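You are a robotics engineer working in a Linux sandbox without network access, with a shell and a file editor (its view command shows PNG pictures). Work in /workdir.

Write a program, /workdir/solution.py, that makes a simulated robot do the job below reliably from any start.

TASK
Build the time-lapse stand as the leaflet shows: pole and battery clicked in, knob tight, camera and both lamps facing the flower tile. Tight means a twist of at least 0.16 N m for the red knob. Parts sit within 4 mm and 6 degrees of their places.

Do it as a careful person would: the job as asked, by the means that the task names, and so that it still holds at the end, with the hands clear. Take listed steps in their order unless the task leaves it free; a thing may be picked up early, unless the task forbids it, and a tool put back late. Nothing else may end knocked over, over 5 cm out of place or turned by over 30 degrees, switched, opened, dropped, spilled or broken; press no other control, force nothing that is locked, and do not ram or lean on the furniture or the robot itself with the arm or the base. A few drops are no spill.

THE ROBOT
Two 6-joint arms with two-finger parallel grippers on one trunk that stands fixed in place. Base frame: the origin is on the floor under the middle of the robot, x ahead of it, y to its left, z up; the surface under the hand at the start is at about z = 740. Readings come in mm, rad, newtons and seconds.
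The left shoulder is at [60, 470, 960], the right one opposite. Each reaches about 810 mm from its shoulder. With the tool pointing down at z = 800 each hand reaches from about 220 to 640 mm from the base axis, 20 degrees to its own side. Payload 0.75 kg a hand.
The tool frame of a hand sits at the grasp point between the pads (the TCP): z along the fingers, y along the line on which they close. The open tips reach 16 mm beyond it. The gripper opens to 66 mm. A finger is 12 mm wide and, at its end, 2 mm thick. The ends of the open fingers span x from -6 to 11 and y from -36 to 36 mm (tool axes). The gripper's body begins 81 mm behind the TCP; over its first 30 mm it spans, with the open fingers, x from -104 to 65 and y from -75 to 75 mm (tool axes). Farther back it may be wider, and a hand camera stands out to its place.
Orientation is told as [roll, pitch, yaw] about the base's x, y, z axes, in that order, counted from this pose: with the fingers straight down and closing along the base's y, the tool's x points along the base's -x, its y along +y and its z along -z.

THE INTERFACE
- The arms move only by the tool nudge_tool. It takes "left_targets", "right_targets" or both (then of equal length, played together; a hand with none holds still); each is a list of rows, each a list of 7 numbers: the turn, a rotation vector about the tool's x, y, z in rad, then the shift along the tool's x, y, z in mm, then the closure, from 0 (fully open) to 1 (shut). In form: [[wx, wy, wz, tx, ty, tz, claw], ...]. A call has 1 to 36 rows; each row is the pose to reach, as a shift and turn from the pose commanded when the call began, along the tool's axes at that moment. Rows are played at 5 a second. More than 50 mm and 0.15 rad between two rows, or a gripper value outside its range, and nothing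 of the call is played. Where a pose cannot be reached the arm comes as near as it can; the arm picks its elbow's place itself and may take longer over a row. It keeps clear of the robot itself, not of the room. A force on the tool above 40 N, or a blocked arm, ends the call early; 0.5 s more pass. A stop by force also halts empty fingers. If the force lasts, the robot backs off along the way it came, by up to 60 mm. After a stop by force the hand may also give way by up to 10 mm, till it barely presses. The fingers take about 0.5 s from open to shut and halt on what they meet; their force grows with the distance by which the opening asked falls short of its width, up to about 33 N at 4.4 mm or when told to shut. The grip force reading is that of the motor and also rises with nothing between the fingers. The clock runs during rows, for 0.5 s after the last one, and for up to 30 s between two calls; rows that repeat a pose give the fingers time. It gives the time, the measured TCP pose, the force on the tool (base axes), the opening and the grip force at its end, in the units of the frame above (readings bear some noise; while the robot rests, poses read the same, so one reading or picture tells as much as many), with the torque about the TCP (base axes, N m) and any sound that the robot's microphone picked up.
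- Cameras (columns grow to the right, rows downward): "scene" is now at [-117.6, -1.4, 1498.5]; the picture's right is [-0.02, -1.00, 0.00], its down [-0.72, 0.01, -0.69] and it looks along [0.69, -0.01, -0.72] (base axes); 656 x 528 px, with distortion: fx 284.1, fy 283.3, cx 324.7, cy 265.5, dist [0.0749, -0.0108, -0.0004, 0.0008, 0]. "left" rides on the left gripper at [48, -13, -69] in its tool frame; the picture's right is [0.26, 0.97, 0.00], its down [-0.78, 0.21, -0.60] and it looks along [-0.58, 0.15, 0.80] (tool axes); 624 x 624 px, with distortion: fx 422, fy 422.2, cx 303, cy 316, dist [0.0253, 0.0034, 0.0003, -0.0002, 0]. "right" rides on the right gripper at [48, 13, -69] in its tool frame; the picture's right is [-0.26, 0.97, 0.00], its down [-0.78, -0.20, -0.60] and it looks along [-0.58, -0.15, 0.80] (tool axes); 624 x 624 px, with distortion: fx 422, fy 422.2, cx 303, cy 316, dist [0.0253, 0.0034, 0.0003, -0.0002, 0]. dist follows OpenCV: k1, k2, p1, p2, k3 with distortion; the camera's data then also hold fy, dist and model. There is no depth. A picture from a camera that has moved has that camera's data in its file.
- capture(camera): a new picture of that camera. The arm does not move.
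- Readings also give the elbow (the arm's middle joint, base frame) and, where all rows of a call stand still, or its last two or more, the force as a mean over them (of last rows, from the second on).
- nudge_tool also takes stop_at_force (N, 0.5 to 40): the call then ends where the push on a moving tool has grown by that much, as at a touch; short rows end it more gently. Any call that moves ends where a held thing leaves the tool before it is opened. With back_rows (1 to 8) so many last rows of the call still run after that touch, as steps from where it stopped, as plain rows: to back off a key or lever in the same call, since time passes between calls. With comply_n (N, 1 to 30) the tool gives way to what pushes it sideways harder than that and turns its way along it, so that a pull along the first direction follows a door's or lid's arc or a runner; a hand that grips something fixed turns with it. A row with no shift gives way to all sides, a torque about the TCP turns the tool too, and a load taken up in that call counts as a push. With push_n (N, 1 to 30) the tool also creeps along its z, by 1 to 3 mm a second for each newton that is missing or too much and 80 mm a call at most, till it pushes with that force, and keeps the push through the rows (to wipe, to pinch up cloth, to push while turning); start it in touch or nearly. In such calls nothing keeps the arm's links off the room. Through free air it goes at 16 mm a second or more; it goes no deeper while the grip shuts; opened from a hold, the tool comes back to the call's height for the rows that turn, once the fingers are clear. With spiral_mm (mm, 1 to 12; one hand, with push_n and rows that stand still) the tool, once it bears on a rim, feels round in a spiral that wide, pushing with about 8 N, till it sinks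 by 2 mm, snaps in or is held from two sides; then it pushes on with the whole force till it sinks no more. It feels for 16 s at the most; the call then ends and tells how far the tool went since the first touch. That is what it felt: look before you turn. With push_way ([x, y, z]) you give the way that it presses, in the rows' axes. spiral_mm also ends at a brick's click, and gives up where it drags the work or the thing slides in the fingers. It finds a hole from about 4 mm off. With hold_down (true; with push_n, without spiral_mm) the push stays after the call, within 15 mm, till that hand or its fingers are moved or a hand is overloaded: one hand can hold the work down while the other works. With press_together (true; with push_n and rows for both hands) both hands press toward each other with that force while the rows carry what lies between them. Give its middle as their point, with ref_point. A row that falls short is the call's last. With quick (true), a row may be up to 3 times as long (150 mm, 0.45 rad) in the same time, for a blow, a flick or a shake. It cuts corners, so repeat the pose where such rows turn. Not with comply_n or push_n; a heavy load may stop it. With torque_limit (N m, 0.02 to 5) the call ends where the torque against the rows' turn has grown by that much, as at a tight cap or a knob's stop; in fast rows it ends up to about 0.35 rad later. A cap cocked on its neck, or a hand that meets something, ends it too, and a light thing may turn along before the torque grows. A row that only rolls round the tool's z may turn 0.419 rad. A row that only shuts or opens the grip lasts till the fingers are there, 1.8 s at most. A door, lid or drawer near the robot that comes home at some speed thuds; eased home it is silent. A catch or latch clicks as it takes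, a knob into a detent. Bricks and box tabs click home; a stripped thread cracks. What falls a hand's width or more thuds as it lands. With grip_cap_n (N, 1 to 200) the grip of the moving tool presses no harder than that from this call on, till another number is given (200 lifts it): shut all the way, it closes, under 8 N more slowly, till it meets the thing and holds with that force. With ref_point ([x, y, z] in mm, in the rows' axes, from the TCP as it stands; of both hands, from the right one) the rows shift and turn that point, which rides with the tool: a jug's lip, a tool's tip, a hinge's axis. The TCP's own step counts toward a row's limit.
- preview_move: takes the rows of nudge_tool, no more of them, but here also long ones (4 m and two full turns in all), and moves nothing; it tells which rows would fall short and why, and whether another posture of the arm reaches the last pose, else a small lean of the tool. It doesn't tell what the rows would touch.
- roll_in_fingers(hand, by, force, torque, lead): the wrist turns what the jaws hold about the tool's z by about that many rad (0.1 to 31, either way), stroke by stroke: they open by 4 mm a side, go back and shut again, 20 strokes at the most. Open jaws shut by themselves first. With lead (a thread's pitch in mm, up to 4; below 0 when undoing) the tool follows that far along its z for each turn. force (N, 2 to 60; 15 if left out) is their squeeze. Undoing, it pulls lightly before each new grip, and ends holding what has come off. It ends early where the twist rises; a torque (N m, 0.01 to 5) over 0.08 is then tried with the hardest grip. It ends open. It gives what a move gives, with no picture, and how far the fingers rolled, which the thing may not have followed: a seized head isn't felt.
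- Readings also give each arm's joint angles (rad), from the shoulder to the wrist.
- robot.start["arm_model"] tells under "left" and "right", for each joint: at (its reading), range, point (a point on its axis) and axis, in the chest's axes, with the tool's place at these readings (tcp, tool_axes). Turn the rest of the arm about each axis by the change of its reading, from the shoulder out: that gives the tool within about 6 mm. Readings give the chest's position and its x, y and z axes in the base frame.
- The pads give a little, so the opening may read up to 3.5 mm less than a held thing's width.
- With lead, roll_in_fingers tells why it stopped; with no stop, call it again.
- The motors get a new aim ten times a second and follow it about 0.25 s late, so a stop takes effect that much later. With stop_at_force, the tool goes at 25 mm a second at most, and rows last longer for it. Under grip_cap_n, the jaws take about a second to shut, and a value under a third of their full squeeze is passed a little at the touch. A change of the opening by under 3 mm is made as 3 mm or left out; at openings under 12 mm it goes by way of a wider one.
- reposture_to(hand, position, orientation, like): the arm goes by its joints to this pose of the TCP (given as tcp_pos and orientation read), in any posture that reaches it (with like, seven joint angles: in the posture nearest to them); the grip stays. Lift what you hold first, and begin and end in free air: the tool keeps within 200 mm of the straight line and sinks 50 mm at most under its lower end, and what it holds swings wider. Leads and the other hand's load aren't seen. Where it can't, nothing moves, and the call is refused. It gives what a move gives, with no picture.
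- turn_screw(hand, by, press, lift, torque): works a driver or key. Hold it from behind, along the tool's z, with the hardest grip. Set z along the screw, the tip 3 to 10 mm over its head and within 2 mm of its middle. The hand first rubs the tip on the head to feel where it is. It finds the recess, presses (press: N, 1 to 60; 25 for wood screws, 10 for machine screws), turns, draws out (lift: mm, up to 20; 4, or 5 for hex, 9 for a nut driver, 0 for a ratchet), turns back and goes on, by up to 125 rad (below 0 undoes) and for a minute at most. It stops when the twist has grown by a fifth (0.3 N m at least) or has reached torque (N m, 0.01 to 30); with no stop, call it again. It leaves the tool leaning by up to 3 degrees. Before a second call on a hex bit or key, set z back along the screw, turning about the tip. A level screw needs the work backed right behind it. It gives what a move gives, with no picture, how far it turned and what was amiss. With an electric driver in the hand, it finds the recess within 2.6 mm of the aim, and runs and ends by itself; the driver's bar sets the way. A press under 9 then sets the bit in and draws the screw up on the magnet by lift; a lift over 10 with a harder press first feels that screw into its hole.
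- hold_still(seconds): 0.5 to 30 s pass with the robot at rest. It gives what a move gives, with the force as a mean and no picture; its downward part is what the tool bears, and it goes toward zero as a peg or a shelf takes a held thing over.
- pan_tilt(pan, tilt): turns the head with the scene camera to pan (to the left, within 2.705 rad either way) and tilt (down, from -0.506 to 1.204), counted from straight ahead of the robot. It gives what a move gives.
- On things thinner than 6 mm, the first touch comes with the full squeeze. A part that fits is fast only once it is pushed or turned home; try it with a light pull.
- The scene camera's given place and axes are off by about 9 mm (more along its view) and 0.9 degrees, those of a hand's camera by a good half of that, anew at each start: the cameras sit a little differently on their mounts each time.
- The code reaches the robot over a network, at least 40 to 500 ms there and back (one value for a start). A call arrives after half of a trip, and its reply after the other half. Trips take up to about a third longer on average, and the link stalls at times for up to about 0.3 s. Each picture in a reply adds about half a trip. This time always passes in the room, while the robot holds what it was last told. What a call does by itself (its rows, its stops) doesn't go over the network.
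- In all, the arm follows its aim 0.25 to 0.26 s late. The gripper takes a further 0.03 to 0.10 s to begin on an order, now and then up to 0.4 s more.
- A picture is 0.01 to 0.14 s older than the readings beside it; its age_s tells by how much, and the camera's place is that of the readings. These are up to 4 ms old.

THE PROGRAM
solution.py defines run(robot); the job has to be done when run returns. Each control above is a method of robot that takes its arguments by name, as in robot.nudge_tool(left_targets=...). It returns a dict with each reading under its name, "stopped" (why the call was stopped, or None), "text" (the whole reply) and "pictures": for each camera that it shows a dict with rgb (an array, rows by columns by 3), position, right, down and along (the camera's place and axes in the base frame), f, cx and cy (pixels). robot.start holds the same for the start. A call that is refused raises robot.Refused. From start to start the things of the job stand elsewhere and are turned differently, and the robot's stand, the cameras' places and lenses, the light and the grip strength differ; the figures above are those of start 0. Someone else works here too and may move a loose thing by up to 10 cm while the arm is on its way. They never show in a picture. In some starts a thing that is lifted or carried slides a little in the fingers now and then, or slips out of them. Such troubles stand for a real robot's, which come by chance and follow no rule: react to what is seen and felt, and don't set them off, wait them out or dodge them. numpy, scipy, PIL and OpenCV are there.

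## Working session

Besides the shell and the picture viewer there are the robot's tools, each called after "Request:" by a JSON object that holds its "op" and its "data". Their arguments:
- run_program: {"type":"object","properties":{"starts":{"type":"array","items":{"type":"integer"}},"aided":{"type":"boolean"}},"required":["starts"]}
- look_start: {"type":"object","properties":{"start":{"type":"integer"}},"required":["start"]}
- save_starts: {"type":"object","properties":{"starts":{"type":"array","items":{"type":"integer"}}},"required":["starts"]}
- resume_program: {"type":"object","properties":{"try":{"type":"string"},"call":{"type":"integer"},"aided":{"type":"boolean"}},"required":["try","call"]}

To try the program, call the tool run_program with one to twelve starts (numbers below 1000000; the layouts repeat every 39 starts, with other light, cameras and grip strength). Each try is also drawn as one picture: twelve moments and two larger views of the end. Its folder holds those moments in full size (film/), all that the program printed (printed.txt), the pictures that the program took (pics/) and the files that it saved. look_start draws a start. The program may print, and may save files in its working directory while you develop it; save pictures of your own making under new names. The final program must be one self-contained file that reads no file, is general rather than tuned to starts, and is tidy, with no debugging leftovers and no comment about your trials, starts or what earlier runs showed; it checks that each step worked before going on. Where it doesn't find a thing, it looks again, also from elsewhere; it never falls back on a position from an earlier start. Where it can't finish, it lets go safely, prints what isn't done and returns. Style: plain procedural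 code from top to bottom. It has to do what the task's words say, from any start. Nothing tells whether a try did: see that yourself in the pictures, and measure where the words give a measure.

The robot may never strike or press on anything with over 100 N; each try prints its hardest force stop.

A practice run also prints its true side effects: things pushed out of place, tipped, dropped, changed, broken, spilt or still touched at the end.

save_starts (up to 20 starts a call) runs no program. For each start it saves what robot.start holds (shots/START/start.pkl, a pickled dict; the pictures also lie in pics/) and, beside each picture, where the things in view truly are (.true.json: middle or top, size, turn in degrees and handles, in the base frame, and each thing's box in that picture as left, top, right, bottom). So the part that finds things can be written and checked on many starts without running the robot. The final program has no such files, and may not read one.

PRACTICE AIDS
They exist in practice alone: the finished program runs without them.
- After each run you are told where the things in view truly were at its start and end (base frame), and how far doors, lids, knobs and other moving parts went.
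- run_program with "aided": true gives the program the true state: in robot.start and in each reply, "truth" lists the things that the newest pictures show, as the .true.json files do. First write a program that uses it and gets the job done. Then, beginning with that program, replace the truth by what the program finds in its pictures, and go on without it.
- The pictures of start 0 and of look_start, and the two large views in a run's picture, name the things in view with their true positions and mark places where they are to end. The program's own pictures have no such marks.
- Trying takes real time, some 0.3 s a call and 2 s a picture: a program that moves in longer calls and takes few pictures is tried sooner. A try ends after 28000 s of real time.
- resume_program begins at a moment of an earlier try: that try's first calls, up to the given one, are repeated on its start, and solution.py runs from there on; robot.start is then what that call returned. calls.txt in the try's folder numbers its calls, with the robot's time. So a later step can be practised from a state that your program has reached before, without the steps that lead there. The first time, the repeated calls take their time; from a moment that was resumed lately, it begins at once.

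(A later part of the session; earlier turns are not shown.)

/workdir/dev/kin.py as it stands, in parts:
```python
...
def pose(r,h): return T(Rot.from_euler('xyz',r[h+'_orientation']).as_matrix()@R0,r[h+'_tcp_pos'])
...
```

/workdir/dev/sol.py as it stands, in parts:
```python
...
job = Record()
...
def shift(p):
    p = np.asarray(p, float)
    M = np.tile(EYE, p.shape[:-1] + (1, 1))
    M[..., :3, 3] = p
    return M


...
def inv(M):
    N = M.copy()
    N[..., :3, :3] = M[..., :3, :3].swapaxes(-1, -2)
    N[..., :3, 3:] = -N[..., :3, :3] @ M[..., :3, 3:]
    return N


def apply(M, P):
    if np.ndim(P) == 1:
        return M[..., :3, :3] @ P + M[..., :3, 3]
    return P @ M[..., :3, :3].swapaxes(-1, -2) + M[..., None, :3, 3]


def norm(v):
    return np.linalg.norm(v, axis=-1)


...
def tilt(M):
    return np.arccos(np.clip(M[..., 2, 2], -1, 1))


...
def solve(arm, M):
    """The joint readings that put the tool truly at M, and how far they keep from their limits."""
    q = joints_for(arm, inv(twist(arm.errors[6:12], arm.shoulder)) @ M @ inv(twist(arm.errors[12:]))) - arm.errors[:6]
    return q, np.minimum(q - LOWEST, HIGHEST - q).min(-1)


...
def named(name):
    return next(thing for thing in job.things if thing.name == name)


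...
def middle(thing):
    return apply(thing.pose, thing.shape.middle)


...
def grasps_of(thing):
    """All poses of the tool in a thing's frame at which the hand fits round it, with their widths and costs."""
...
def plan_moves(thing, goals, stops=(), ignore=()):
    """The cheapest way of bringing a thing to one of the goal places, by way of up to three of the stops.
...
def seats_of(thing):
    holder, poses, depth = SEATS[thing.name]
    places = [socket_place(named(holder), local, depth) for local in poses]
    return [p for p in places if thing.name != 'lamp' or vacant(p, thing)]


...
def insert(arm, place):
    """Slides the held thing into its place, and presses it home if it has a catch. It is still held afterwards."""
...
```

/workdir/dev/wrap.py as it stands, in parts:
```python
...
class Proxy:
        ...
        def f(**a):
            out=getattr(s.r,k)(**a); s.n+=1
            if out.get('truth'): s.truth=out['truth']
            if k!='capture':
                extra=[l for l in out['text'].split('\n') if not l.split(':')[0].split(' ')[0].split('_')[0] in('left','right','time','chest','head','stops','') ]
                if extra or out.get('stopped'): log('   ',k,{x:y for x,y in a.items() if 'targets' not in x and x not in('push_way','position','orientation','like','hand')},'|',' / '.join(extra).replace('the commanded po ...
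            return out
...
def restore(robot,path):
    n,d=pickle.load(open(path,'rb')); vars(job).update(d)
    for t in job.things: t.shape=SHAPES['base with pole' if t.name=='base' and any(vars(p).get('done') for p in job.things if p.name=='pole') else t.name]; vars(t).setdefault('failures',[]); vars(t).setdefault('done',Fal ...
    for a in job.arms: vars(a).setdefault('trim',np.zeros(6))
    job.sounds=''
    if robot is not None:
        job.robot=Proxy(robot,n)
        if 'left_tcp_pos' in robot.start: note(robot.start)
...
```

Request:
{"op": "run_program", "data": {"starts": [0,5,13,22]}}

```text
start 0: the program ran to its end; ended at 1723 s after 892 calls; force stops 0; side effects: none; picture: runs/046_start0/film.png
truly, at the start (base frame, mm): stand base middle [415.0, -11.0, 763.0], turned -89.0 degrees; flower tile middle [305.0, -213.0, 754.0], turned -110.0 degrees; camera boom middle [479.0, -193.0, 765.0], turned -86.0 degrees; counterweight middle [321.0, 266.0, 756.0], turned 87.0 degrees; little camera middle [682.0, -246.0, 758.0], turned 0.0 degrees; little lamp middle [439.0, 257.0, 764.0], turned 67.0 degrees; little lamp middle [440.0, 167.0, 755.0], turned 89.0 degrees; orange battery middle [389.0, 260.0, 759.0], turned -155.0 degrees; square pole middle [490.0, 299.0, 833.0], turned -95.0 degrees; red knob middle [345.0, 175.0, 758.0], turned 26.0 degrees; pole and lamp board middle [416.0, 259.0, 750.0], turned -94.0 degrees; boom and camera board middle [408.0, -265.0, 748.0], turned -90.0 degrees; camera stand leaflet middle [746.0, 109.0, 873.0], turned -108.0 degrees
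truly, at the end (base frame, mm): stand base middle [297.0, -13.0, 763.0], turned -87.0 degrees; flower tile middle [257.0, -16.0, 768.0], turned 3.0 degrees; camera boom middle [330.0, -12.0, 919.0], turned -86.0 degrees; counterweight middle [413.0, -6.0, 921.0], turned -111.0 degrees; little camera middle [257.0, -17.0, 912.0], turned 93.0 degrees; little lamp middle [262.0, -111.0, 814.0], turned -177.0 degrees; little lamp middle [252.0, 80.0, 814.0], turned 3.0 degrees; orange battery middle [366.0, -88.0, 778.0], turned 93.0 degrees; square pole middle [362.0, -10.0, 847.0], turned -87.0 degrees; red knob middle [362.0, -10.0, 937.0], turned 153.0 degrees; boom and camera board middle [408.0, -265.0, 748.0], turned -90.0 degrees; pole and lamp board middle [416.0, 259.0, 750.0], turned -95.0 degrees
The stand is built.

start 5: the program ran to its end; ended at 1200 s after 702 calls; force stops 1, the hardest at 40 N; side effects: none; picture: runs/046_start5/film.png
truly, at the start (base frame, mm): stand base middle [473.0, -13.0, 763.0], turned 176.0 degrees; flower tile middle [288.0, -328.0, 754.0], turned 95.0 degrees; camera boom middle [408.0, -253.0, 765.0], turned -170.0 degrees; counterweight middle [343.0, 320.0, 756.0], turned -65.0 degrees; little camera middle [566.0, -363.0, 760.0], turned 69.0 degrees; little lamp middle [428.0, 344.0, 752.0], turned -43.0 degrees; little lamp middle [396.0, 200.0, 800.0], turned -90.0 degrees; orange battery middle [344.0, 260.0, 759.0], turned 9.0 degrees; square pole middle [478.0, 295.0, 833.0], turned -90.0 degrees; red knob middle [331.0, 183.0, 758.0], turned 78.0 degrees; boom and camera board middle [403.0, -285.0, 748.0], turned -88.0 degrees; pole and lamp board middle [408.0, 250.0, 750.0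], turned -90.0 degrees
truly, at the end (base frame, mm): stand base middle [394.0, 7.0, 763.0], turned -173.0 degrees; flower tile middle [390.0, 47.0, 768.0], turned 7.0 degrees; camera boom middle [418.0, -247.0, 770.0], turned -30.0 degrees; counterweight middle [536.0, 460.0, 750.0], turned -77.0 degrees; little camera middle [566.0, -363.0, 760.0], turned 69.0 degrees; little lamp middle [295.0, 36.0, 814.0], turned 97.0 degrees; little lamp middle [485.0, 58.0, 814.0], turned -83.0 degrees; orange battery middle [325.0, -67.0, 778.0], turned 7.0 degrees; square pole middle [402.0, -58.0, 847.0], turned -83.0 degrees; red knob middle [283.0, 421.0, 752.0], turned -96.0 degrees; boom and camera board middle [404.0, -283.0, 748.0], turned -89.0 degrees; pole and lamp board middle [407.0, 251.0, 750.0], turned -89.0 degrees
Stopped: the boom is not in its place
Not done: knob, camera, boom, weight

start 13: the program ran to its end; ended at 2787 s after 1370 calls; force stops 2, the hardest at 50 N; side effects: none; picture: runs/046_start13/film.png
truly, at the start (base frame, mm): stand base middle [592.0, 24.0, 763.0], turned 4.0 degrees; flower tile middle [420.0, -273.0, 754.0], turned -64.0 degrees; camera boom middle [531.0, -168.0, 765.0], turned -91.0 degrees; counterweight middle [457.0, 370.0, 756.0], turned -83.0 degrees; little camera middle [628.0, -296.0, 765.0], turned 102.0 degrees; little lamp middle [585.0, 218.0, 752.0], turned 56.0 degrees; little lamp middle [542.0, 285.0, 800.0], turned -83.0 degrees; orange battery middle [531.0, 380.0, 764.0], turned -83.0 degrees; square pole middle [611.0, 390.0, 833.0], turned -83.0 degrees; red knob middle [500.0, 178.0, 752.0], turned 66.0 degrees; boom and camera board middle [527.0, -220.0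, 748.0], turned -91.0 degrees; pole and lamp board middle [547.0, 336.0, 750.0], turned -83.0 degrees
truly, at the end (base frame, mm): stand base middle [431.0, -4.0, 763.0], turned 0.0 degrees; flower tile middle [431.0, -44.0, 768.0], turned 90.0 degrees; camera boom middle [531.0, -168.0, 765.0], turned -91.0 degrees; counterweight middle [459.0, 371.0, 756.0], turned -82.0 degrees; little camera middle [628.0, -296.0, 765.0], turned 102.0 degrees; little lamp middle [400.0, 211.0, 758.0], turned -118.0 degrees; little lamp middle [336.0, -45.0, 814.0], turned 90.0 degrees; orange battery middle [509.0, 61.0, 778.0], turned 0.0 degrees; square pole middle [612.0, 391.0, 833.0], turned -82.0 degrees; red knob middle [500.0, 178.0, 752.0], turned 66.0 degrees
Stopped: the lamp is not in its place
Not done: knob, camera, boom, pole, lamp, weight

start 22: the program ran to its end; ended at 1299 s after 731 calls; force stops 1, the hardest at 50 N; side effects: none; picture: runs/046_start22/film.png
truly, at the start (base frame, mm): stand base middle [485.0, -90.0, 763.0], turned 173.0 degrees; flower tile middle [392.0, -412.0, 754.0], turned -29.0 degrees; camera boom middle [470.0, -281.0, 765.0], turned -83.0 degrees; counterweight middle [447.0, 80.0, 750.0], turned 32.0 degrees; little camera middle [587.0, -361.0, 765.0], turned -166.0 degrees; little lamp middle [514.0, 200.0, 755.0], turned -66.0 degrees; little lamp middle [446.0, 150.0, 800.0], turned -90.0 degrees; orange battery middle [448.0, 245.0, 764.0], turned -90.0 degrees; square pole middle [528.0, 245.0, 833.0], turned -90.0 degrees; red knob middle [391.0, 88.0, 754.0], turned -119.0 degrees; pole and lamp board middle [458.0, 200.0, 750.0], turned -90.0 degrees; boom and camera board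 middle [473.0, -333.0, 748.0], turned -83.0 degrees
truly, at the end (base frame, mm): stand base middle [390.0, -83.0, 763.0], turned -173.0 degrees; flower tile middle [385.0, -43.0, 768.0], turned -173.0 degrees; camera boom middle [394.0, -116.0, 919.0], turned -172.0 degrees; counterweight middle [405.0, -200.0, 920.0], turned 30.0 degrees; little camera middle [384.0, -44.0, 913.0], turned 7.0 degrees; little lamp middle [480.0, -31.0, 814.0], turned -83.0 degrees; little lamp middle [291.0, -55.0, 814.0], turned 97.0 degrees; orange battery middle [321.0, -157.0, 779.0], turned -173.0 degrees; square pole middle [398.0, -147.0, 847.0], turned -82.0 degrees; red knob middle [398.0, -147.0, 937.0], turned -112.0 degrees; boom and camera board middle [473.0, -333.0, 748.0], turned -83.0 degrees
The stand is built.
```

```bash
cd /workdir; cat > dev/sum.sh <<'EOF'
#!/bin/bash
# usage: sum.sh RUN [regex]  short log
for d in /workdir/runs/$1*; do echo "== $d"; grep -E "${2:-TROUBLE|DONE|CRASH|plan |or move|pull|stopped in|NOT SEEN|line up|pressed (battery|pole)|END|Error}" $d/log.txt | grep -v "torque grew" | cut -c1-${3:-200} | sed "s/  */ /g; s/\[ /[/g; s/\.\([] ]\)/\1/g; s/(the readings are from after the stop)//; s/the commanded pose is now the measured one//"; done
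EOF
chmod +x dev/sum.sh; dev/sum.sh 046_start0; dev/sum.sh 046_start22
```

```text
== /workdir/runs/046_start0
[63] pull base [410 -12 763] yaw -89 tilt 0 5.38 1.19 0 right 1.79 [300 -13] -88.36
[94] plan battery [384 260 756] yaw 25 tilt 89 16.1 l w36 z18 1>0 to [275 480]; l w56 z30 37>52 to [428 452]; l w26 z28 30>30 to [360 -88]S
[119] plan battery [289 475 751] yaw -100 tilt 90 10.49 l w56 z35 37>52 to [307 426]; l w26 z27 37>37 to [360 -88]S
[129] nudge_tool {} | stopped in row 7 (left hand): the held thing left the tool; 
[129] TROUBLE the left arm was stopped: stopped in row 7 (left hand): the held thing left the tool; 
[144] plan battery [288 475 751] yaw -101 tilt 90 12.74 l w56 z25 37>52 to [502 9]; r w26 z27 37>37 to [360 -88]S
[170] plan battery [501 9 757] yaw -107 tilt 0 4.95 r w26 z27 37>37 to [361 -87]S
[200] pressed battery True -0.02
[204] DONE battery [360 -88 778] yaw -87 tilt 0
[208] plan tile [299 -214 752] yaw 160 tilt 1 3.94 r w56 z22 0>0 to [251 -16]S
[220] nudge_tool {} | stopped in row 5 (right hand): the held thing left the tool; 
[220] TROUBLE the right arm was stopped on its way: stopped in row 5 (right hand): the held thing left the tool; 
[235] plan tile [301 -203 752] yaw 82 tilt 1 3.97 r w56 z22 0>0 to [251 -16]S
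[244] nudge_tool {} | stopped in row 6 (right hand): the held thing left the tool; 
[244] TROUBLE the right arm was stopped: stopped in row 6 (right hand): the held thing left the tool; 
[259] plan tile [300 -203 752] yaw -98 tilt 1 4.19 r w56 z21 6>7 to [251 -16]S
[286] DONE tile [251 -16 768] yaw 3 tilt 0
[290] plan lamp [436 166 754] yaw 89 tilt 82 8.8 l w18 z70 0>0 to [396 509]; l w18 z54 36>44 to [246 86]S
[317] plan lamp [435 475 748] yaw 50 tilt 82 5.51 l w18 z54 36>44 to [246 86]S
[339] nudge_tool {'push_n': 2, 'spiral_mm': 3} | the left went: [-2.5, 0.0, -17.5] / stopped in row 2 (left hand): it sank and bears again, or is held from two sides; 
[346] DONE lamp [246 80 814] yaw 3 tilt 0
[350] plan lamp [435 257 763] yaw 66 tilt 81 11.61 l w18 z61 16>17 to [523 483]; l w13 z98 51>38 to [257 -117]S
[375] plan lamp [487 440 758] yaw -144 tilt 80 7.93 l w13 z98 49>38 to [257 -117]S
[451] nudge_tool {'push_n': 2, 'spiral_mm': 3} | the left went: [-7.0, 0.8, -9.4] / stopped in row 2 (left hand): it sank and bears again, or is held from two sides; 
[459] DONE lamp [256 -111 814] yaw -177 tilt 0
[463] plan pole [485 298 830] yaw -96 tilt 1 4.77 l w26 z95 14>15 to [355 -11]S
[489] pressed pole True -1.66
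[493] DONE pole [356 -10 847] yaw -87 tilt 0
[497] plan boom [472 -194 763] yaw -86 tilt 0 4.37 r w32 z18 15>14 to [356 -10]S
[529] DONE boom [325 -12 919] yaw -87 tilt 0
[534] plan knob [339 174 757] yaw 26 tilt 1 6.67 l w35 z27 22>22 to [357 -10]S
[761] DONE knob [357 -12 937] yaw 151 tilt 0
[765] plan camera [676 -248 757] yaw -180 tilt 0 8.92 r w40 z31 37>37 to [400 -475]; r w56 z35 0>0 to [251 -16]S
[793] plan camera [403 -472 758] yaw 28 tilt 0 4.45 r w56 z35 0>0 to [251 -16]S
[822] DONE camera [253 -16 913] yaw -87 tilt 0
[826] plan weight [316 265 756] yaw 17 tilt 1 5.22 l w38 z16 30>29 to [410 -9]S
[861] DONE weight [410 -8 919] yaw -177 tilt 0
[866] line up [5.3 4.5]
[883] line up [1.5 2.1]
[892] END
== /workdir/runs/046_start22
[65] pull base [482 -93 763] yaw 173 tilt 0 2.62 1.3 1 right 1.11 [394.1 -80.3] -169.85
[91] plan battery [447 241 762] yaw 90 tilt 0 6.64 l w56 z30 45>45 to [320 -160]S
[119] pressed battery True -0.95
[123] DONE battery [319 -158 778] yaw 8 tilt 0
[127] plan tile [388 -415 752] yaw -119 tilt 0 4.48 r w56 z22 0>0 to [382 -44]S
[150] DONE tile [382 -45 768] yaw 98 tilt 0
[154] plan lamp [444 146 800] yaw -90 tilt 0 4.7 l w13 z98 33>33 to [280 -59]S
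[164] nudge_tool {} | stopped in row 1 (left hand): the force on the tool passed its limit at 50 N ; 
[164] TROUBLE the fingers did not close on the lamp
[175] plan lamp [445 148 800] yaw -88 tilt 1 5.7 l w44 z95 7>7 to [281 -59]S
[193] nudge_tool {'push_n': 2, 'spiral_mm': 3} | the left went: [1.0, -1.1, -17.8] / stopped in row 2 (left hand): it sank and bears again, or is held from two sides; 
[200] DONE lamp [287 -56 814] yaw 98 tilt 0
[204] plan lamp [512 198 755] yaw -67 tilt 83 12.08 l w44 z89 30>52 to [482 -29]S; r w44 z92 37>37 to [482 -29]S
[235] plan lamp [485 -39 814] yaw 8 tilt 0 4.83 r w44 z92 37>37 to [483 -31]S
[255] nudge_tool {'push_n': 2, 'spiral_mm': 3} | the right went: [-3.1, 0.3, -17.2] / stopped in row 2 (right hand): it sank and bears again, or is held from two sides; 
[262] DONE lamp [476 -32 814] yaw -82 tilt 0
[266] plan pole [528 242 833] yaw -91 tilt 1 6.65 l w26 z90 51>52 to [396 -149]S
[295] pressed pole True -0.63
[299] DONE pole [395 -148 847] yaw -82 tilt 0
[303] plan boom [467 -285 764] yaw -83 tilt 0 3.5 r w32 z19 0>0 to [395 -148]S
[330] DONE boom [392 -116 919] yaw -172 tilt 0
[334] plan knob [389 85 755] yaw 15 tilt 54 9.8 r w35 z21 24>45 to [396 -148]S
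[335] TROUBLE no free way for the right arm
[343] plan knob [389 86 755] yaw 15 tilt 54 10.99 r w35 z21 23>45 to [396 -148]S
[343] or move weight [445 77 751] yaw 77 tilt 0 15.26 l w38 z20 15>15 to [439 426]
[344] TROUBLE no free way for the right arm
[355] plan knob [389 86 754] yaw 15 tilt 54 11.07 l w39 z21 8>45 to [290 81]; r w35 z27 15>14 to [396 -148]S
[384] plan knob [289 82 751] yaw 3 tilt 1 4.2 r w35 z27 15>14 to [396 -148]S
[606] DONE knob [394 -150 935] yaw 7 tilt 0
[610] plan camera [584 -364 765] yaw -166 tilt 2 5.7 r w56 z34 13>14 to [381 -45]S
[640] DONE camera [382 -46 913] yaw 7 tilt 0
[645] plan weight [444 77 751] yaw 76 tilt 0 8.46 l w38 z19 7>7 to [323 75]; r w38 z20 22>22 to [401 -202]S
[672] plan weight [319 78 750] yaw 12 tilt 0 4.42 r w38 z20 22>22 to [403 -202]S
[698] DONE weight [401 -202 920] yaw 67 tilt 0
[702] line up [-4 -4.7]
[720] line up [0.6 1.1]
[731] END
```

```bash
cd /workdir; dev/sum.sh 046_start5;  dev/sum.sh 046_start13
```

```text
== /workdir/runs/046_start5
[61] pull base [470 -18 763] yaw 176 tilt 0 4.8 0.7 1 left 1.34 [377.7 3 ] -172.59
[85] plan battery [343 257 757] yaw -171 tilt 92 1000.0 []
[85] or move knob [330 179 758] yaw -163 tilt 2 79.28 l w35 z27 8>7 to [380 450]
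[85] or move boom [403 -257 763] yaw -172 tilt 4 106.12 r w32 z33 3>0 to [462 -476]
[85] or move pole [478 290 831] yaw -92 tilt 0 96.35 l w26 z62 52>37 to [414 508]
[85] or move lamp [428 340 752] yaw -43 tilt 79 88.13 l w18 z58 41>38 to [391 488]
[85] or move lamp [395 196 800] yaw -91 tilt 0 83.25 l w44 z96 52>37 to [270 465]
[85] or move weight [343 316 756] yaw 43 tilt 1 76.23 l w38 z19 0>0 to [540 457]
[111] plan battery [344 257 757] yaw -171 tilt 91 1000.0 []
[111] or move knob [330 179 758] yaw -163 tilt 2 79.31 l w35 z27 9>7 to [286 416]
[111] or move boom [403 -257 763] yaw -172 tilt 4 106.22 r w32 z33 3>0 to [423 -469]
[111] or move pole [478 290 831] yaw -92 tilt 0 96.36 l w26 z97 52>37 to [307 544]
[111] or move lamp [429 340 752] yaw -43 tilt 79 88.63 l w18 z65 40>38 to [368 409]
[111] or move lamp [395 196 800] yaw -90 tilt 0 83.5 l w13 z96 50>36 to [432 463]
[140] plan battery [344 257 757] yaw -171 tilt 90 1000.0 []
[140] or move boom [403 -257 763] yaw -172 tilt 4 105.95 r w32 z33 3>0 to [519 -483]
[140] or move pole [478 290 831] yaw -92 tilt 0 96.46 l w26 z133 60>29 to [590 161]
[140] or move lamp [428 340 752] yaw -43 tilt 79 89.35 l w18 z59 33>30 to [542 380]
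[140] or move lamp [396 197 799] yaw -91 tilt 0 83.55 l w13 z96 50>36 to [346 405]
[154] nudge_tool {} | stopped in row 2 (left hand): the force on the tool passed its limit at 40 N ; 
[154] TROUBLE the left arm was stopped: stopped in row 2 (left hand): the force on the tool passed its limit at 40 N ; 
[165] plan battery [344 256 757] yaw -171 tilt 89 1000.0 []
[165] or move boom [403 -257 763] yaw -170 tilt 0 104.62 r w32 z19 0>0 to [437 -476]
[165] or move pole [478 290 831] yaw -92 tilt 0 96.57 l w26 z133 60>29 to [615 462]
[165] or move lamp [428 340 752] yaw -43 tilt 79 89.26 l w18 z65 41>38 to [597 433]
[165] or move lamp [396 195 800] yaw -91 tilt 1 83.67 l w44 z90 45>45 to [586 223]
[194] plan battery [344 257 757] yaw -171 tilt 91 1000.0 []
[194] or move boom [403 -257 763] yaw -170 tilt 0 104.72 r w32 z19 0>0 to [503 -481]
[194] or move pole [478 291 831] yaw -90 tilt 0 96.56 l w26 z97 52>37 to [265 488]
[194] or move lamp [428 340 753] yaw -43 tilt 79 88.6 l w18 z65 40>38 to [352 384]
[225] plan battery [344 257 757] yaw -171 tilt 91 11.48 l w56 z30 38>52 to [254 214]; l w56 z33 22>22 to [323 -71]S
[252] plan battery [254 215 757] yaw 83 tilt 0 4.45 l w56 z33 22>22 to [323 -71]S
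[280] pressed battery True -0.96
[284] DONE battery [322 -71 778] yaw -173 tilt 0
[289] plan tile [281 -332 752] yaw 95 tilt 0 5.82 r w56 z19 22>22 to [388 42]S
[308] nudge_tool {'push_n': 2, 'spiral_mm': 3} | the right went: [-0.1, -0.2, -1.6] / stopped in row 2 (right hand): it sank and bears again, or is held from two sides; 
[320] DONE tile [388 42 768] yaw 7 tilt 0
[324] plan lamp [571 276 755] yaw 13 tilt 90 4.78 l w44 z89 37>52 to [489 52]S
[336] TROUBLE no free way for the left arm
[355] plan lamp [577 257 754] yaw 9 tilt 91 5.98 l w44 z90 45>44 to [490 52]S
[396] nudge_tool {'push_n': 2, 'spiral_mm': 3} | the left went: [2.7, -2.4, -16.6] / stopped in row 2 (left hand): it sank and bears again, or is held from two sides; 
[403] DONE lamp [482 53 814] yaw -83 tilt 0
[407] plan lamp [371 435 750] yaw 157 tilt 82 8.82 l w18 z70 0>0 to [404 486]; l w44 z92 44>37 to [287 30]S
[430] plan lamp [374 439 750] yaw -27 tilt 83 5.19 l w44 z92 45>37 to [287 30]S
[452] nudge_tool {'push_n': 2, 'spiral_mm': 3} | the left went: [-8.3, -1.1, -13.7] / stopped in row 2 (left hand): it sank and bears again, or is held from two sides; 
[462] DONE lamp [293 32 814] yaw 96 tilt 0
[466] plan pole [478 290 832] yaw -90 tilt 0 5.36 l w26 z92 37>37 to [400 -63]S
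[547] pressed pole True -1.4
[551] DONE pole [399 -62 847] yaw -84 tilt 0
[555] plan boom [402 -257 763] yaw -170 tilt 0 4.11 r w32 z19 7>7 to [400 -63]S
[563] TROUBLE the fingers did not close on the boom
[577] plan boom [413 -252 768] yaw -30 tilt 100 1000.0 []
[577] TROUBLE no hand can bring the boom to its place
[585] plan boom [412 -252 770] yaw -34 tilt 99 1000.0 []
[585] TROUBLE no hand can bring the boom to its place
[593] plan boom [412 -252 768] yaw -31 tilt 100 1000.0 []
[593] TROUBLE no hand can bring the boom to its place
[601] plan boom [412 -254 766] yaw -27 tilt 100 1000.0 []
[601] TROUBLE no hand can bring the boom to its place
[609] plan boom [412 -252 768] yaw -31 tilt 100 1000.0 []
[609] TROUBLE no hand can bring the boom to its place
[617] plan boom [413 -252 768] yaw -31 tilt 100 1000.0 []
[617] TROUBLE no hand can bring the boom to its place
[625] plan boom [413 -252 768] yaw -31 tilt 100 1000.0 []
[625] TROUBLE no hand can bring the boom to its place
[633] plan boom [412 -252 768] yaw -31 tilt 100 1000.0 []
[633] TROUBLE no hand can bring the boom to its place
[641] plan boom [413 -254 766] yaw -29 tilt 100 1000.0 []
[641] TROUBLE no hand can bring the boom to its place
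[649] plan boom [412 -252 768] yaw -30 tilt 100 1000.0 []
[649] TROUBLE no hand can bring the boom to its place
[657] plan boom [412 -252 768] yaw -30 tilt 100 1000.0 []
[657] TROUBLE no hand can bring the boom to its place
[668] plan boom [412 -254 766] yaw -28 tilt 100 1000.0 []
[668] TROUBLE no hand can bring the boom to its place
[676] plan boom [412 -252 768] yaw -31 tilt 100 1000.0 []
[676] TROUBLE no hand can bring the boom to its place
[684] plan boom [413 -252 767] yaw -30 tilt 100 1000.0 []
[684] TROUBLE no hand can bring the boom to its place
[692] plan boom [412 -252 769] yaw -35 tilt 99 1000.0 []
[692] TROUBLE no hand can bring the boom to its place
[702] END
== /workdir/runs/046_start13
[61] pull base [594 22 763] yaw 4 tilt 0 28.0 3.84 2 right 2.37 [482.8 22.3] -19.86
[82] pull base [474 23 763] yaw -20 tilt 0 12.72 2.7 0 left 1.19 [432 -4.4] 1.34
[106] plan battery [534 379 760] yaw 98 tilt 1 4.44 l w26 z27 37>37 to [510 59]S
[139] pressed battery False 2.79
[147] plan battery [514 60 782] yaw -180 tilt 14 4.9 l w26 z28 43>29 to [510 59]S
[167] nudge_tool {'push_n': 2, 'spiral_mm': 3} | the left went: [0.1, -1.9, -3.6] / stopped in row 2 (left hand): it sank and bears again, or is held from two sides; 
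[188] pressed battery False 2.73
[196] plan battery [512 60 784] yaw -179 tilt 13 4.88 l w26 z28 43>30 to [511 59]S
[223] nudge_tool {} | stopped in row 4 (left hand): the force on the tool passed its limit at 40 N ; 
[224] pressed battery False 3.3
[232] plan battery [511 59 785] yaw -179 tilt 9 4.73 l w26 z27 46>37 to [511 60]S
[254] pressed battery False 2.45
[262] plan battery [509 60 783] yaw -180 tilt 12 4.8 l w26 z28 41>30 to [511 60]S
[290] pressed battery True -4.64
[294] DONE battery [511 60 778] yaw -180 tilt 0
[298] plan tile [422 -274 753] yaw 26 tilt 0 4.73 r w56 z21 7>7 to [433 -45]S
[327] DONE tile [433 -45 768] yaw -180 tilt 0
[331] plan lamp [545 284 797] yaw -83 tilt 0 5.31 l w13 z98 38>38 to [331 -46]S
[342] nudge_tool {} | stopped in row 1 (left hand): the force on the tool passed its limit at 50 N ; 
[343] TROUBLE a part slipped out of the left hand
[358] plan lamp [543 285 797] yaw -82 tilt 8 5.71 l w44 z94 6>14 to [331 -46]S
[379] nudge_tool {'push_n': 2, 'spiral_mm': 3} | the left went: [0.3, -4.6, -17.8] / stopped in row 2 (left hand): it sank and bears again, or is held from two sides; 
[386] DONE lamp [337 -45 814] yaw 90 tilt 0
[390] plan lamp [588 217 750] yaw 55 tilt 85 17.26 l w18 z66 27>30 to [372 358]; l w44 z93 51>29 to [547 285]S; l w13 z97 44>44 to [535 -44]S
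[414] plan lamp [366 306 748] yaw -3 tilt 82 13.6 l w44 z93 52>29 to [547 285]S; l w13 z97 44>43 to [535 -45]S
[432] nudge_tool {'push_n': 2, 'spiral_mm': 3} | the left went: [-0.6, -0.3, -12.3] / stopped in row 2 (left hand): it sank and bears again, or is held from two sides; 
[443] plan lamp [554 279 799] yaw 8 tilt 1 5.7 l w13 z97 43>43 to [535 -45]S
[535] TROUBLE the lamp would not go into its place
[554] plan lamp [405 198 757] yaw -144 tilt 82 6.54 l w13 z95 28>56 to [535 -43]S
[661] TROUBLE the lamp would not go into its place
[680] plan lamp [377 204 757] yaw -125 tilt 81 7.72 l w13 z95 27>56 to [534 -45]S
[787] TROUBLE the lamp would not go into its place
[806] plan lamp [403 220 757] yaw -90 tilt 81 8.95 l w18 z62 9>9 to [407 155]; l w13 z95 28>56 to [534 -45]S
[833] plan lamp [387 210 757] yaw 98 tilt 82 7.49 l w13 z101 44>44 to [535 -45]S
[936] TROUBLE the lamp would not go into its place
[955] plan lamp [355 197 757] yaw -121 tilt 81 8.68 l w13 z101 42>44 to [541 -43]S
[1065] TROUBLE the lamp would not go into its place
[1084] plan lamp [595 209 757] yaw -163 tilt 81 9.06 l w13 z95 27>56 to [534 -45]S
[1180] TROUBLE the lamp would not go into its place
[1199] plan lamp [392 222 757] yaw -116 tilt 81 8.92 l w18 z62 9>9 to [451 445]; l w13 z95 28>56 to [534 -45]S
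[1224] plan lamp [414 489 758] yaw 107 tilt 81 8.89 l w18 z62 10>9 to [394 246]; l w13 z95 28>56 to [534 -45]S
[1247] plan lamp [379 302 757] yaw 96 tilt 80 8.84 l w18 z62 10>9 to [377 160]; l w13 z95 28>56 to [534 -45]S
[1270] plan lamp [400 212 758] yaw 44 tilt 81 8.82 l w18 z62 10>9 to [371 196]; l w13 z95 28>56 to [534 -45]S
[1298] plan lamp [386 251 758] yaw 54 tilt 81 8.94 l w18 z62 9>9 to [361 230]; l w13 z95 28>56 to [534 -45]S
[1321] plan lamp [379 284 757] yaw 48 tilt 81 8.87 l w18 z62 9>9 to [411 187]; l w13 z95 28>56 to [534 -45]S
[1346] plan lamp [412 246 757] yaw 65 tilt 81 8.87 l w18 z62 9>9 to [413 263]; l w13 z95 28>56 to [534 -45]S
[1370] END
```

```bash
cd /workdir; cat > dev/seg.sh <<'EOF'
#!/bin/bash
# usage: seg.sh RUN from to
awk -v a=$2 -v b=$3 '{n=substr($1,2)+0; if(n>=a&&n<=b)print}' /workdir/runs/$1/log.txt | grep -v checkpoint | cut -c1-${4:-230} | sed "s/  */ /g; s/\[ /[/g; s/\.\([] ]\)/\1/g; s/(the readings are from after the stop)//; s/the commanded pose is now the measured one//"
EOF
chmod +x dev/seg.sh; dev/seg.sh 046_start0 119 131; dev/seg.sh 046_start0 208 250; echo; dev/seg.sh 046_start22 154 166; echo; dev/seg.sh 046_start13 106 147;  dev/seg.sh 046_start13 331 345; dev/seg.sh 046_start13 443 480
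```

```text
[119] lights 1 battery [289 475 751] yaw -100 tilt 90
[119] plan battery [289 475 751] yaw -100 tilt 90 10.49 l w56 z35 37>52 to [307 426]; l w26 z27 37>37 to [360 -88]S
[121] seen battery 0.99 106 [-0.1 0.4 0.2 -1.3 -0.1 -0.6]
[128] closed left 56 55.1 [-0.1 -0 -0.2 0.7 -0.9 0.9]
[129] nudge_tool {} | stopped in row 7 (left hand): the held thing left the tool; 
[129] TROUBLE the left arm was stopped: stopped in row 7 (left hand): the held thing left the tool; 
[208] plan tile [299 -214 752] yaw 160 tilt 1 3.94 r w56 z22 0>0 to [251 -16]S
[210] seen tile 0.92 136 [0.8 0 0.2 -0.9 0.4 0.2]
[217] closed right 56 54.8 [0.1 -0.1 0.2 0.4 -0.9 0.2]
[219] grip tile 0.95 141 [-0 0.1 0 0.7 0.1 -0.6]
[220] nudge_tool {} | stopped in row 5 (right hand): the held thing left the tool; 
[220] TROUBLE the right arm was stopped on its way: stopped in row 5 (right hand): the held thing left the tool; 
[235] plan tile [301 -203 752] yaw 82 tilt 1 3.97 r w56 z22 0>0 to [251 -16]S
[237] seen tile 0.88 136 [-0.1 -0.3 0.2 0.2 0.3 0.4]
[243] closed right 56 54.8 [0.1 -0.1 -0.3 0.2 -0.8 0.9]
[244] nudge_tool {} | stopped in row 6 (right hand): the held thing left the tool; 
[244] TROUBLE the right arm was stopped: stopped in row 6 (right hand): the held thing left the tool; 

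[154] plan lamp [444 146 800] yaw -90 tilt 0 4.7 l w13 z98 33>33 to [280 -59]S
[157] seen lamp 0.9 90 [-0.1 0.7 -0.1 -0.5 0.7 -1.1]
[164] nudge_tool {} | stopped in row 1 (left hand): the force on the tool passed its limit at 50 N ; 
[164] closed left 13.7 19.9 [1.2 1.6 0.6 -1.2 7.3 -18 ]
[164] TROUBLE the fingers did not close on the lamp

[106] lights 0 battery [534 379 760] yaw 98 tilt 1
[106] plan battery [534 379 760] yaw 98 tilt 1 4.44 l w26 z27 37>37 to [510 59]S
[108] seen battery 0.97 93 [1 0.8 -0.5 -0.1 -1 1.4]
[116] closed left 26 25.2 [0 -0.1 -0.1 -0.1 0.1 0.5]
[118] grip battery 0.98 77 [-0 -0.1 -0 -1 0.2 -0.7]
[121] grip battery 0.92 77 [0 2.3 0.1 -1.5 -0 1.5]
[121] holder base 0.89 188 [0.1 -0.1 0 0.2 0.1 -0.4]
[127] hover 2 [0.1 -0 0 -0.3 0.9 -3 ]
[128] sunk {} 2.4 [0.1 0.4 -0 -1.8 1.3 -2.4] [-4.4 4.4 6.2]
[129] nudge_tool {'push_n': 2, 'spiral_mm': 3} | the left went: [1.0, -0.2, -2.7]
[129] sunk {'spiral_mm': 3} 5.1 [0.4 0.5 -0.2 -2.8 1.4 -5.1] [-6.8 5.2 2.1]
[132] press 6 [0.1 -1.1 13.3] [-0.12, -0.42, -0.04] [0.1 -0.2 -0.2 -1.5 0 -2.3]
[133] press 12 [-1.7 1.9 19.1] [-0.13, -0.21, -0.04] [0.1 -0.1 -0.2 -1.7 0 -2.6]
[134] press 18 [3.8 -3.2 25.1] [-0.03, -0.06, 0.12] [0.1 -0.1 -0.2 -1.7 0.1 -2.6]
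[135] press 24 [-2.6 4.5 28.3] [-0.5, -0.24, -0.27] [0.2 -0.2 -0.2 -1.7 0.1 -2.6]
[136] press 30 [1.1 0.3 34.4] [-0.24, -0.16, -0.01] [0.2 -0.2 -0.2 -1.6 0.1 -2.7]
[137] press 36 [2.9 -3 38.4] [0.05, -0.27, 0.17] [0.2 -0.2 -0.2 -1.6 0.2 -2.8]
[138] press 42 [3 -1.7 40.6] [0.11, -0.39, 0.0] [0.2 -0.1 -0.2 -1.9 0.2 -3.6]
[139] pressed battery False 2.79
[143] holder base 0.95 270 [0 -0.1 0 0.2 0.1 -0.3]
[143] sits? battery 0.88 0.64 75.7
[143] sits battery 0.88 75 [-1.4 1.6 -2.6 -1.3 -1.7 6.9]
[147] lights 0 battery [514 60 782] yaw -180 tilt 14
[147] plan battery [514 60 782] yaw -180 tilt 14 4.9 l w26 z28 43>29 to [510 59]S
[331] plan lamp [545 284 797] yaw -83 tilt 0 5.31 l w13 z98 38>38 to [331 -46]S
[333] seen lamp 0.95 86 [-0.3 1.4 0.2 -1 -0.5 1.6]
[342] nudge_tool {} | stopped in row 1 (left hand): the force on the tool passed its limit at 50 N ; 
[342] closed left 13.7 15.8 [0.8 2.4 0.8 -5.3 8.9 -17 ]
[343] TROUBLE a part slipped out of the left hand
[443] plan lamp [554 279 799] yaw 8 tilt 1 5.7 l w13 z97 43>43 to [535 -45]S
[445] seen lamp 0.91 77 [0.7 -0.7 -0 1.1 0.8 -0.4]
[450] closed left 13.7 13.0 [-0.3 -0.1 -0.4 -0.6 -0.5 0.5]
[452] grip lamp 0.86 37 [0 0.7 0 -2.5 0.1 -1.3]
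[455] grip lamp 0.84 28 [-0 3.8 0 -3 -0.1 4.7]
[455] holder base 0.98 80 [-0 -0 0 -0.1 -0.3 0.1]
[463] hover 3 [0.1 0.2 -0.3 -0.9 0.4 -3.2]
[464] sunk {} 4.0 [0.8 -0.6 0.3 2.3 3.6 -4 ] [3.3 -4 5.6]
[465] nudge_tool {'push_n': 2, 'spiral_mm': 3} | the left went: [0.5, -1.0, -0.3]
[465] sunk {'spiral_mm': 3} 4.3 [0.8 -0.7 1.1 3.4 4.1 -4.3] [8.9 -7.7 5.9]
[466] sunk {} 4.3 [0.9 -0.8 -0 3.4 4.2 -4.3] [6.8 -5.9 5 ]
[470] grip lamp 0.85 28 [0 -0 -0 -0.3 -0 -1 ]
[470] holder base 0.98 95 [-0 -0 0 0.2 -0.1 -0.1]
[474] hover 1 [-0.1 -0.1 -0 -0.1 -0.8 3.4]
[475] sunk {} 0.2 [0.4 -0.6 -0 2 1.7 -0.2] [-0.5 0.6 4.8]
[476] nudge_tool {'push_n': 2, 'spiral_mm': 3} | the left went: [2.6, 1.1, -4.5]
[476] sunk {'spiral_mm': 3} 4.5 [0.1 0.4 0 -0.9 3.9 -4.5] [10.9 -11.4 5.7]
[477] sunk {} 4.5 [0.1 0.4 0 -1.1 3.7 -4.5] [4 -4.5 3.5]
```

```bash
cd /workdir; cat dev/pics.py; python dev/pics.py 046_start22 3 420 150:170; sed -n '156,166p' runs/046_start22/calls.txt; ls runs/046_start22/film
```

```text
import sys,glob,cv2,numpy as np,os
# usage: pics.py run cols size call...   (hand pictures, turned upright)
r=sorted(glob.glob('/workdir/runs/'+sys.argv[1]+'*'))[-1]; fs=sorted(glob.glob(r+'/pics/*.png'),key=lambda f:int(os.path.basename(f).split('_')[0])); cols,size=int(sys.argv[2]),int(sys.argv[3])
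caps=[int(l.split()[0]) for l in open(r+'/calls.txt') if 'capture' in l]; fs=fs[::-1]; N=dict(zip(fs,caps[::-1])); fs=fs[::-1]; num=lambda f:N.get(f,0); sel=[]
for i in sys.argv[4:]:
    a,b=map(int,i.split(':')) if ':' in i else (int(i),int(i))
    sel+=[f for f in fs if a<=num(f)<=b] or [f for f in fs if num(f)<=b][-1:]
ims=[]
for f in sel:
    im=cv2.imread(f); im=im if 'scene' in f else im[::-1,::-1]
    im=cv2.resize((255*(im/230.).clip(0,1)**0.7).astype(np.uint8),(size,size),interpolation=cv2.INTER_AREA); cv2.putText(im,'%d %s'%(num(f),f.split('_')[-1][:-4]),(3,13),0,.45,(0,255,255)); ims.append(im)
while len(ims)%cols: ims.append(0*ims[0])
cv2.imwrite('/tmp/a.png',np.vstack([np.hstack(ims[i:i+cols]) for i in range(0,len(ims),cols)]))
156 349.2 s nudge_tool
157 349.3 s capture
158 350.5 s nudge_tool
159 351.5 s nudge_tool
160 352.5 s nudge_tool
161 353.5 s nudge_tool
162 354.5 s nudge_tool
163 355.4 s nudge_tool
164 356.3 s nudge_tool
165 357.1 s reposture_to
166 358.4 s nudge_tool
00_0s.png
01_52s.png
02_83s.png
03_143s.png
04_235s.png
05_324s.png
06_403s.png
07_567s.png
08_806s.png
09_1052s.png
10_1171s.png
11_1299s.png
```

View /tmp/a.png

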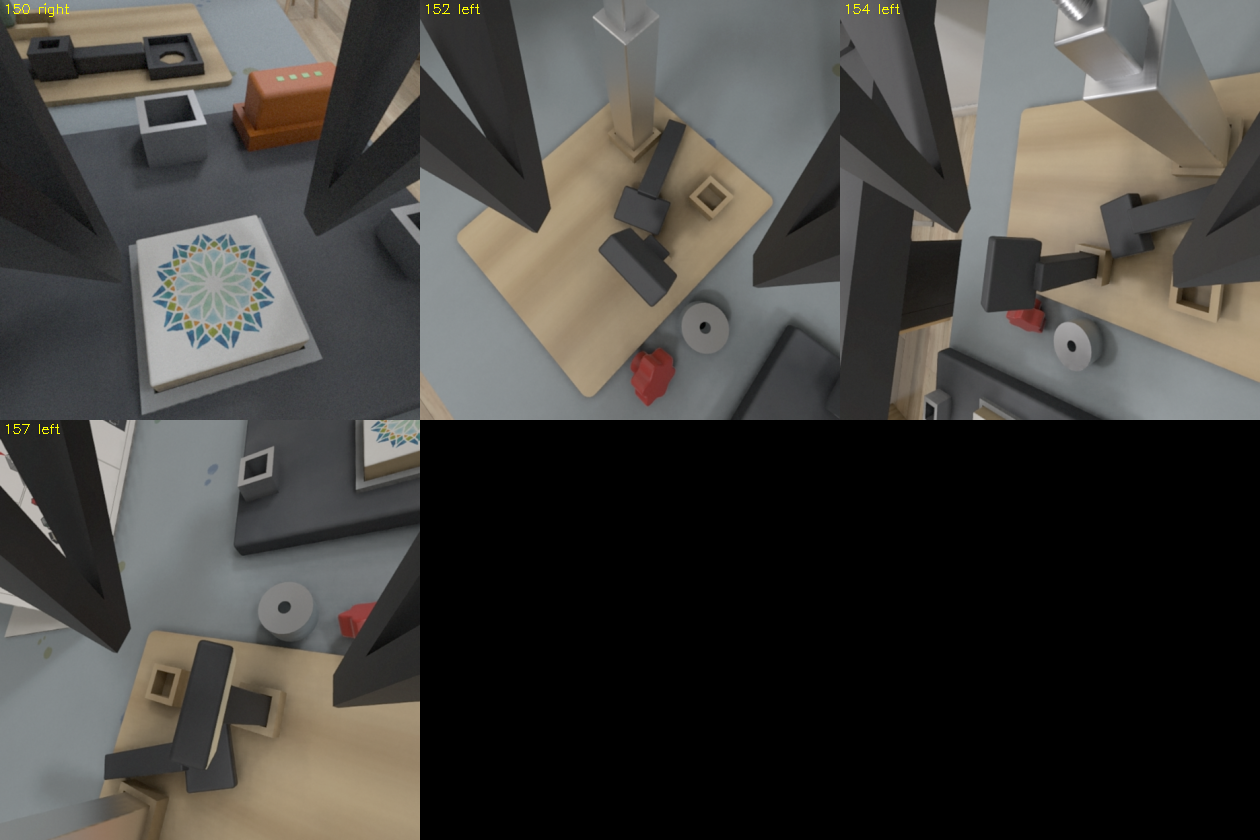

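```bash
cd /tmp; ls /workdir/runs/046_start22/ck_* | head -5; cat > /tmp/t.py <<'EOF'
import sys,glob; sys.path.insert(0,'/workdir/dev')
from wrap import *
def ck(run,n):
    fs=sorted(glob.glob('/workdir/runs/%s/ck_*.pkl'%run),key=lambda f:int(f.split('_')[-1][:-4]))
    restore(None,[f for f in fs if int(f.split('_')[-1][:-4])<=n][-1])
for run,n,xy in(('046_start22',154,(444,146)),('046_start13',331,(545,284)),('046_start5',140,(396,197))):
    ck(run,n)
    t=min([t for t in job.things if t.name=='lamp'],key=lambda t:norm(middle(t)[:2]-xy))
    g=grasps_of(t)
    if run=='046_start5': idx=[i for i in range(len(g.poses)) if g.widths[i]==13.7 and abs(180-np.degrees(tilt(t.pose@g.poses[i]))-50)<2]
    else: idx=[plan_moves(t,seats_of(t))[1][0].grasp]
    for i in idx:
        M=t.pose@g.poses[i]@shift(-20*Z); p=named('pole')
        print(run,g.widths[i],180-np.degrees(tilt(M)),solve(job.arms[0],M)[1],'pole top in tool',apply(inv(M)@p.pose,np.array([[0,0,174.],[0,0,163],[0,0,140]])).round().tolist())
EOF
python /tmp/t.py
```

```text
/workdir/runs/046_start22/ck_123.pkl
/workdir/runs/046_start22/ck_150.pkl
/workdir/runs/046_start22/ck_171.pkl
/workdir/runs/046_start22/ck_200.pkl
/workdir/runs/046_start22/ck_230.pkl
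046_start22 13.7 33.286882283003536 0.49967408766628685 pole top in tool [[105.0, 111.0, 32.0], [101.0, 107.0, 42.0], [93.0, 97.0, 61.0]]
046_start13 13.7 38.89780796071642 0.4390206124826719 pole top in tool [[104.0, 113.0, 45.0], [99.0, 108.0, 54.0], [88.0, 98.0, 72.0]]
046_start5 13.7 49.83225019787491 0.01535757137476157 pole top in tool [[48.0, 111.0, -64.0], [55.0, 107.0, -57.0], [69.0, 97.0, -42.0]]
046_start5 13.7 50.41797429049916 0.40628571799063473 pole top in tool [[94.0, 111.0, 71.0], [87.0, 107.0, 78.0], [73.0, 97.0, 92.0]]
046_start5 13.7 49.83225019787491 0.30796023255926297 pole top in tool [[-40.0, -111.0, -64.0], [-47.0, -107.0, -57.0], [-61.0, -97.0, -42.0]]
046_start5 13.7 50.41797429049919 -0.03766053115850099 pole top in tool [[-86.0, -111.0, 71.0], [-79.0, -107.0, 78.0], [-65.0, -97.0, 92.0]]
```

```bash
cd /workdir; dev/seg.sh 046_start5 466 570 180 | grep -v "press "; dev/seg.sh 046_start5 324 398 180
```

```text
[466] plan pole [478 290 832] yaw -90 tilt 0 5.36 l w26 z92 37>37 to [400 -63]S
[468] seen pole 0.96 75 [0.1 -0.1 -0.5 0.2 -0.1 0.3]
[476] closed left 26 25.4 [0.2 0 -0 -0.8 -0.2 -1.5]
[478] grip pole 0.83 68 [0.1 -0.3 0 0.2 0.1 0.5]
[480] grip pole 0.88 68 [-0.2 0.1 -0.2 0.4 -0.6 -0.9]
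[480] holder base 0.96 111 [0.2 0.1 0 -0.4 0.5 0.7]
[492] hover 5 [0.4 -0.2 -0.4 -0.3 1 -2.1]
[493] sunk {} 1.2 [0.1 -1.1 0.5 4.6 2.8 -1.2] [0.6 -0.6 4.3]
[494] nudge_tool {'push_n': 2, 'spiral_mm': 3} | the left went: [0.7, 0.7, -0.6]
[494] sunk {'spiral_mm': 3} 1.9 [0.3 -1.1 1.9 3.6 4 -1.9] [8.5 -8.4 4.8]
[495] sunk {} 2.0 [0.7 -1.2 1.2 3.7 3.9 -1.9] [4.4 -4.5 3.9]
[499] grip pole 0.92 67 [0.2 -0.2 0.2 0.7 0.5 -0.8]
[499] holder base 0.96 98 [0.2 0.1 0 -0.3 0.6 0.5]
[511] hover 5 [-0.3 -0.5 0.1 3.6 -2.7 0.3]
[512] sunk {} 2.1 [0.4 -0.9 0.1 2.9 1.6 -2 ] [-0.9 1.7 3.5]
[513] nudge_tool {'push_n': 2, 'spiral_mm': 3} | the left went: [0.8, -2.8, -0.6]
[513] sunk {'spiral_mm': 3} 2.7 [-0.4 -0.8 -0.2 5.5 0.9 -2.7] [-7.4 9.9 5 ]
[514] sunk {} 2.9 [-0.2 -0.6 0.3 5.8 1.4 -2.8] [-3.3 5.4 5.1]
[518] grip pole 0.77 78 [0.1 2.4 0.1 -15.5 0.2 17.7]
[518] holder base 0.86 117 [0.1 0 0 -0 0.4 0.3]
[530] hover 5 [0.1 0.1 0.3 0.8 1.8 -3.4]
[531] sunk {} -0.7 [-0 -0.7 0.2 3.5 -0.2 0.7] [0.8 -2.5 3.8]
[532] nudge_tool {'push_n': 2, 'spiral_mm': 3} | the left went: [-0.4, 2.1, -0.8]
[532] sunk {'spiral_mm': 3} 0.1 [-0.2 -0.9 1 1.9 -0.7 -0.1] [-7.8 8.7 1.6]
[533] sunk {} 0.1 [0.2 -0.8 0.3 1.9 -0.2 -0.1] [-5.1 7.6 3.3]
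[537] grip pole 0.87 67 [-0.1 1.6 -0.1 -1.2 -0.2 1.3]
[537] holder base 0.97 111 [0.1 0 -0 -0.1 0.4 0.6]
[541] hover 1 [-0.4 -0.1 -0 -0.1 -0.8 3.4]
[542] sunk {} 20.2 [0.1 0.1 0.1 0.5 0.1 -20.2] [2.3 -0.7 2.4]
[546] nudge_tool {} | heard: snap
[547] pressed pole True -1.4
[551] holder base 0.94 281 [-0 -0.1 0 0.2 0 0.2]
[551] sits? pole 0.9 0.64 91.2
[551] sits pole 0.9 91 [-0.5 0.1 -0.2 -0.2 -1.1 -1.7]
[551] DONE pole [399 -62 847] yaw -84 tilt 0
[555] plan boom [402 -257 763] yaw -170 tilt 0 4.11 r w32 z19 7>7 to [400 -63]S
[557] seen boom 0.92 193 [0.1 0.4 0.2 -0 -0.6 0.2]
[563] closed right 32 23.6 [0.1 0 0.1 1.2 -0.2 2.3]
[563] TROUBLE the fingers did not close on the boom
[324] plan lamp [571 276 755] yaw 13 tilt 90 4.78 l w44 z89 37>52 to [489 52]S
[326] seen lamp 0.97 107 [-0.6 0.6 -0 -0.2 -0.2 0 ]
[334] closed left 44.0 43.1 [0.2 -0.3 0 0.7 -0.6 -0.6]
[336] grip lamp 0.95 89 [-0.2 -0.3 -0.2 -0.1 0 -0.4]
[336] TROUBLE no free way for the left arm
[341] grip lamp 0.95 89 [0 0 0 0 0 -0]
[346] put down lamp [-0 0.2 -0 -1.5 -1.1 -0.4]
[355] plan lamp [577 257 754] yaw 9 tilt 91 5.98 l w44 z90 45>44 to [490 52]S
[357] seen lamp 0.97 95 [0.7 -1.3 -0.2 0.2 -0.4 1.1]
[363] closed left 44.0 43.7 [0.1 -0 -0.2 -0.3 0.5 0.4]
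[365] grip lamp 0.74 58 [-0 0.6 0.1 -6.5 -0.1 7.3]
[367] grip lamp 0.74 58 [0 -0 0 0.1 0.1 -0.2]
[367] holder base 0.89 110 [0 0 -0 -0.2 0.2 0.1]
[375] hover 3 [0.2 0.1 0 0.2 0.2 -1.7]
[376] sunk {} 2.1 [0.7 -0.1 -0.3 2 1.7 -2.1] [0.5 -1.6 5.1]
[377] nudge_tool {'push_n': 2, 'spiral_mm': 3} | the left went: [10.2, 5.0, 0.2]
[377] sunk {'spiral_mm': 3} 1.8 [0.7 -0.1 -1.2 -1.6 12.3 -1.8] [-5.3 8.2 5.3]
[378] sunk {} 1.8 [0.6 -0.1 -1.1 -1.5 12.3 -1.8] [-4 6.4 3.9]
[382] grip lamp 0.84 59 [-0 0.6 -0.1 0.7 -0.3 -1.2]
[382] holder base 0.93 122 [0 0 -0 -0.1 0.2 0.2]
[394] hover 5 [0.1 -0.1 0.1 1.1 -0.3 0.6]
[395] sunk {} 1.0 [0.4 -0.3 -0.6 2.5 1.4 -1 ] [-0.8 0.9 4.4]
[396] nudge_tool {'push_n': 2, 'spiral_mm': 3} | the left went: [2.7, -2.4, -16.6] / stopped in row 2 (left hand): it sank and bears again, or is held from two sides; 
[396] sunk {'spiral_mm': 3} 17.8 [0.1 -0.3 -0.2 4.9 3.3 -17.7] [0.4 -1.4 -0.9]
```

```bash
cd /workdir; python dev/pics.py 046_start5 3 420 552:574; sed -n '556,568p' runs/046_start5/calls.txt | tr '\n' ';'; grep -h "sunk {}" runs/046_start*/log.txt | awk '$4>6.5' | cut -c1-90 | sed "s/  */ /g; s/\[ /[/g" | head -30
```

```text
556 993.6 s nudge_tool;557 993.7 s capture;558 994.8 s nudge_tool;559 995.9 s nudge_tool;560 997.0 s nudge_tool;561 998.1 s nudge_tool;562 999.1 s nudge_tool;563 1000.6 s nudge_tool;564 1001.4 s reposture_to;565 1002.4 s nudge_tool;566 1003.2 s nudge_tool;567 1005.1 s nudge_tool;568 1005.9 s nudge_tool;[483] sunk {} 15.0 [0.2 -0.6 0.1 2. 0.5 -15. ] [0.3 -0.5 1.5]
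[521] sunk {} 11.1 [0.1 0.1 0.1 -0. 0.2 -11.1] [1.2 1.7 4.5]
[854] sunk {} 19.4 [0.6 0.3 0. 0.5 0.1 -19.4] [-0.5 -0.8 2.5]
[223] sunk {} 18.2 [-0.7 0.1 0.4 0.8 -2.8 -18.2] [-2.9 3.2 6.5]
[290] sunk {} 21.3 [0.2 -0.8 0.3 2.6 1.5 -21.3] [1.4 -0.3 2.7]
[321] sunk {} 12.2 [0.1 -0.1 -0. 0. -0. -12.2] [1.3 1.2 2.9]
[689] sunk {} 10.5 [-0.3 -0. 0.1 -0.7 -0.2 -10.5] [1.8 -0.7 2.9]
[542] sunk {} 20.2 [0.1 0.1 0.1 0.5 0.1 -20.2] [2.3 -0.7 2.4]
```

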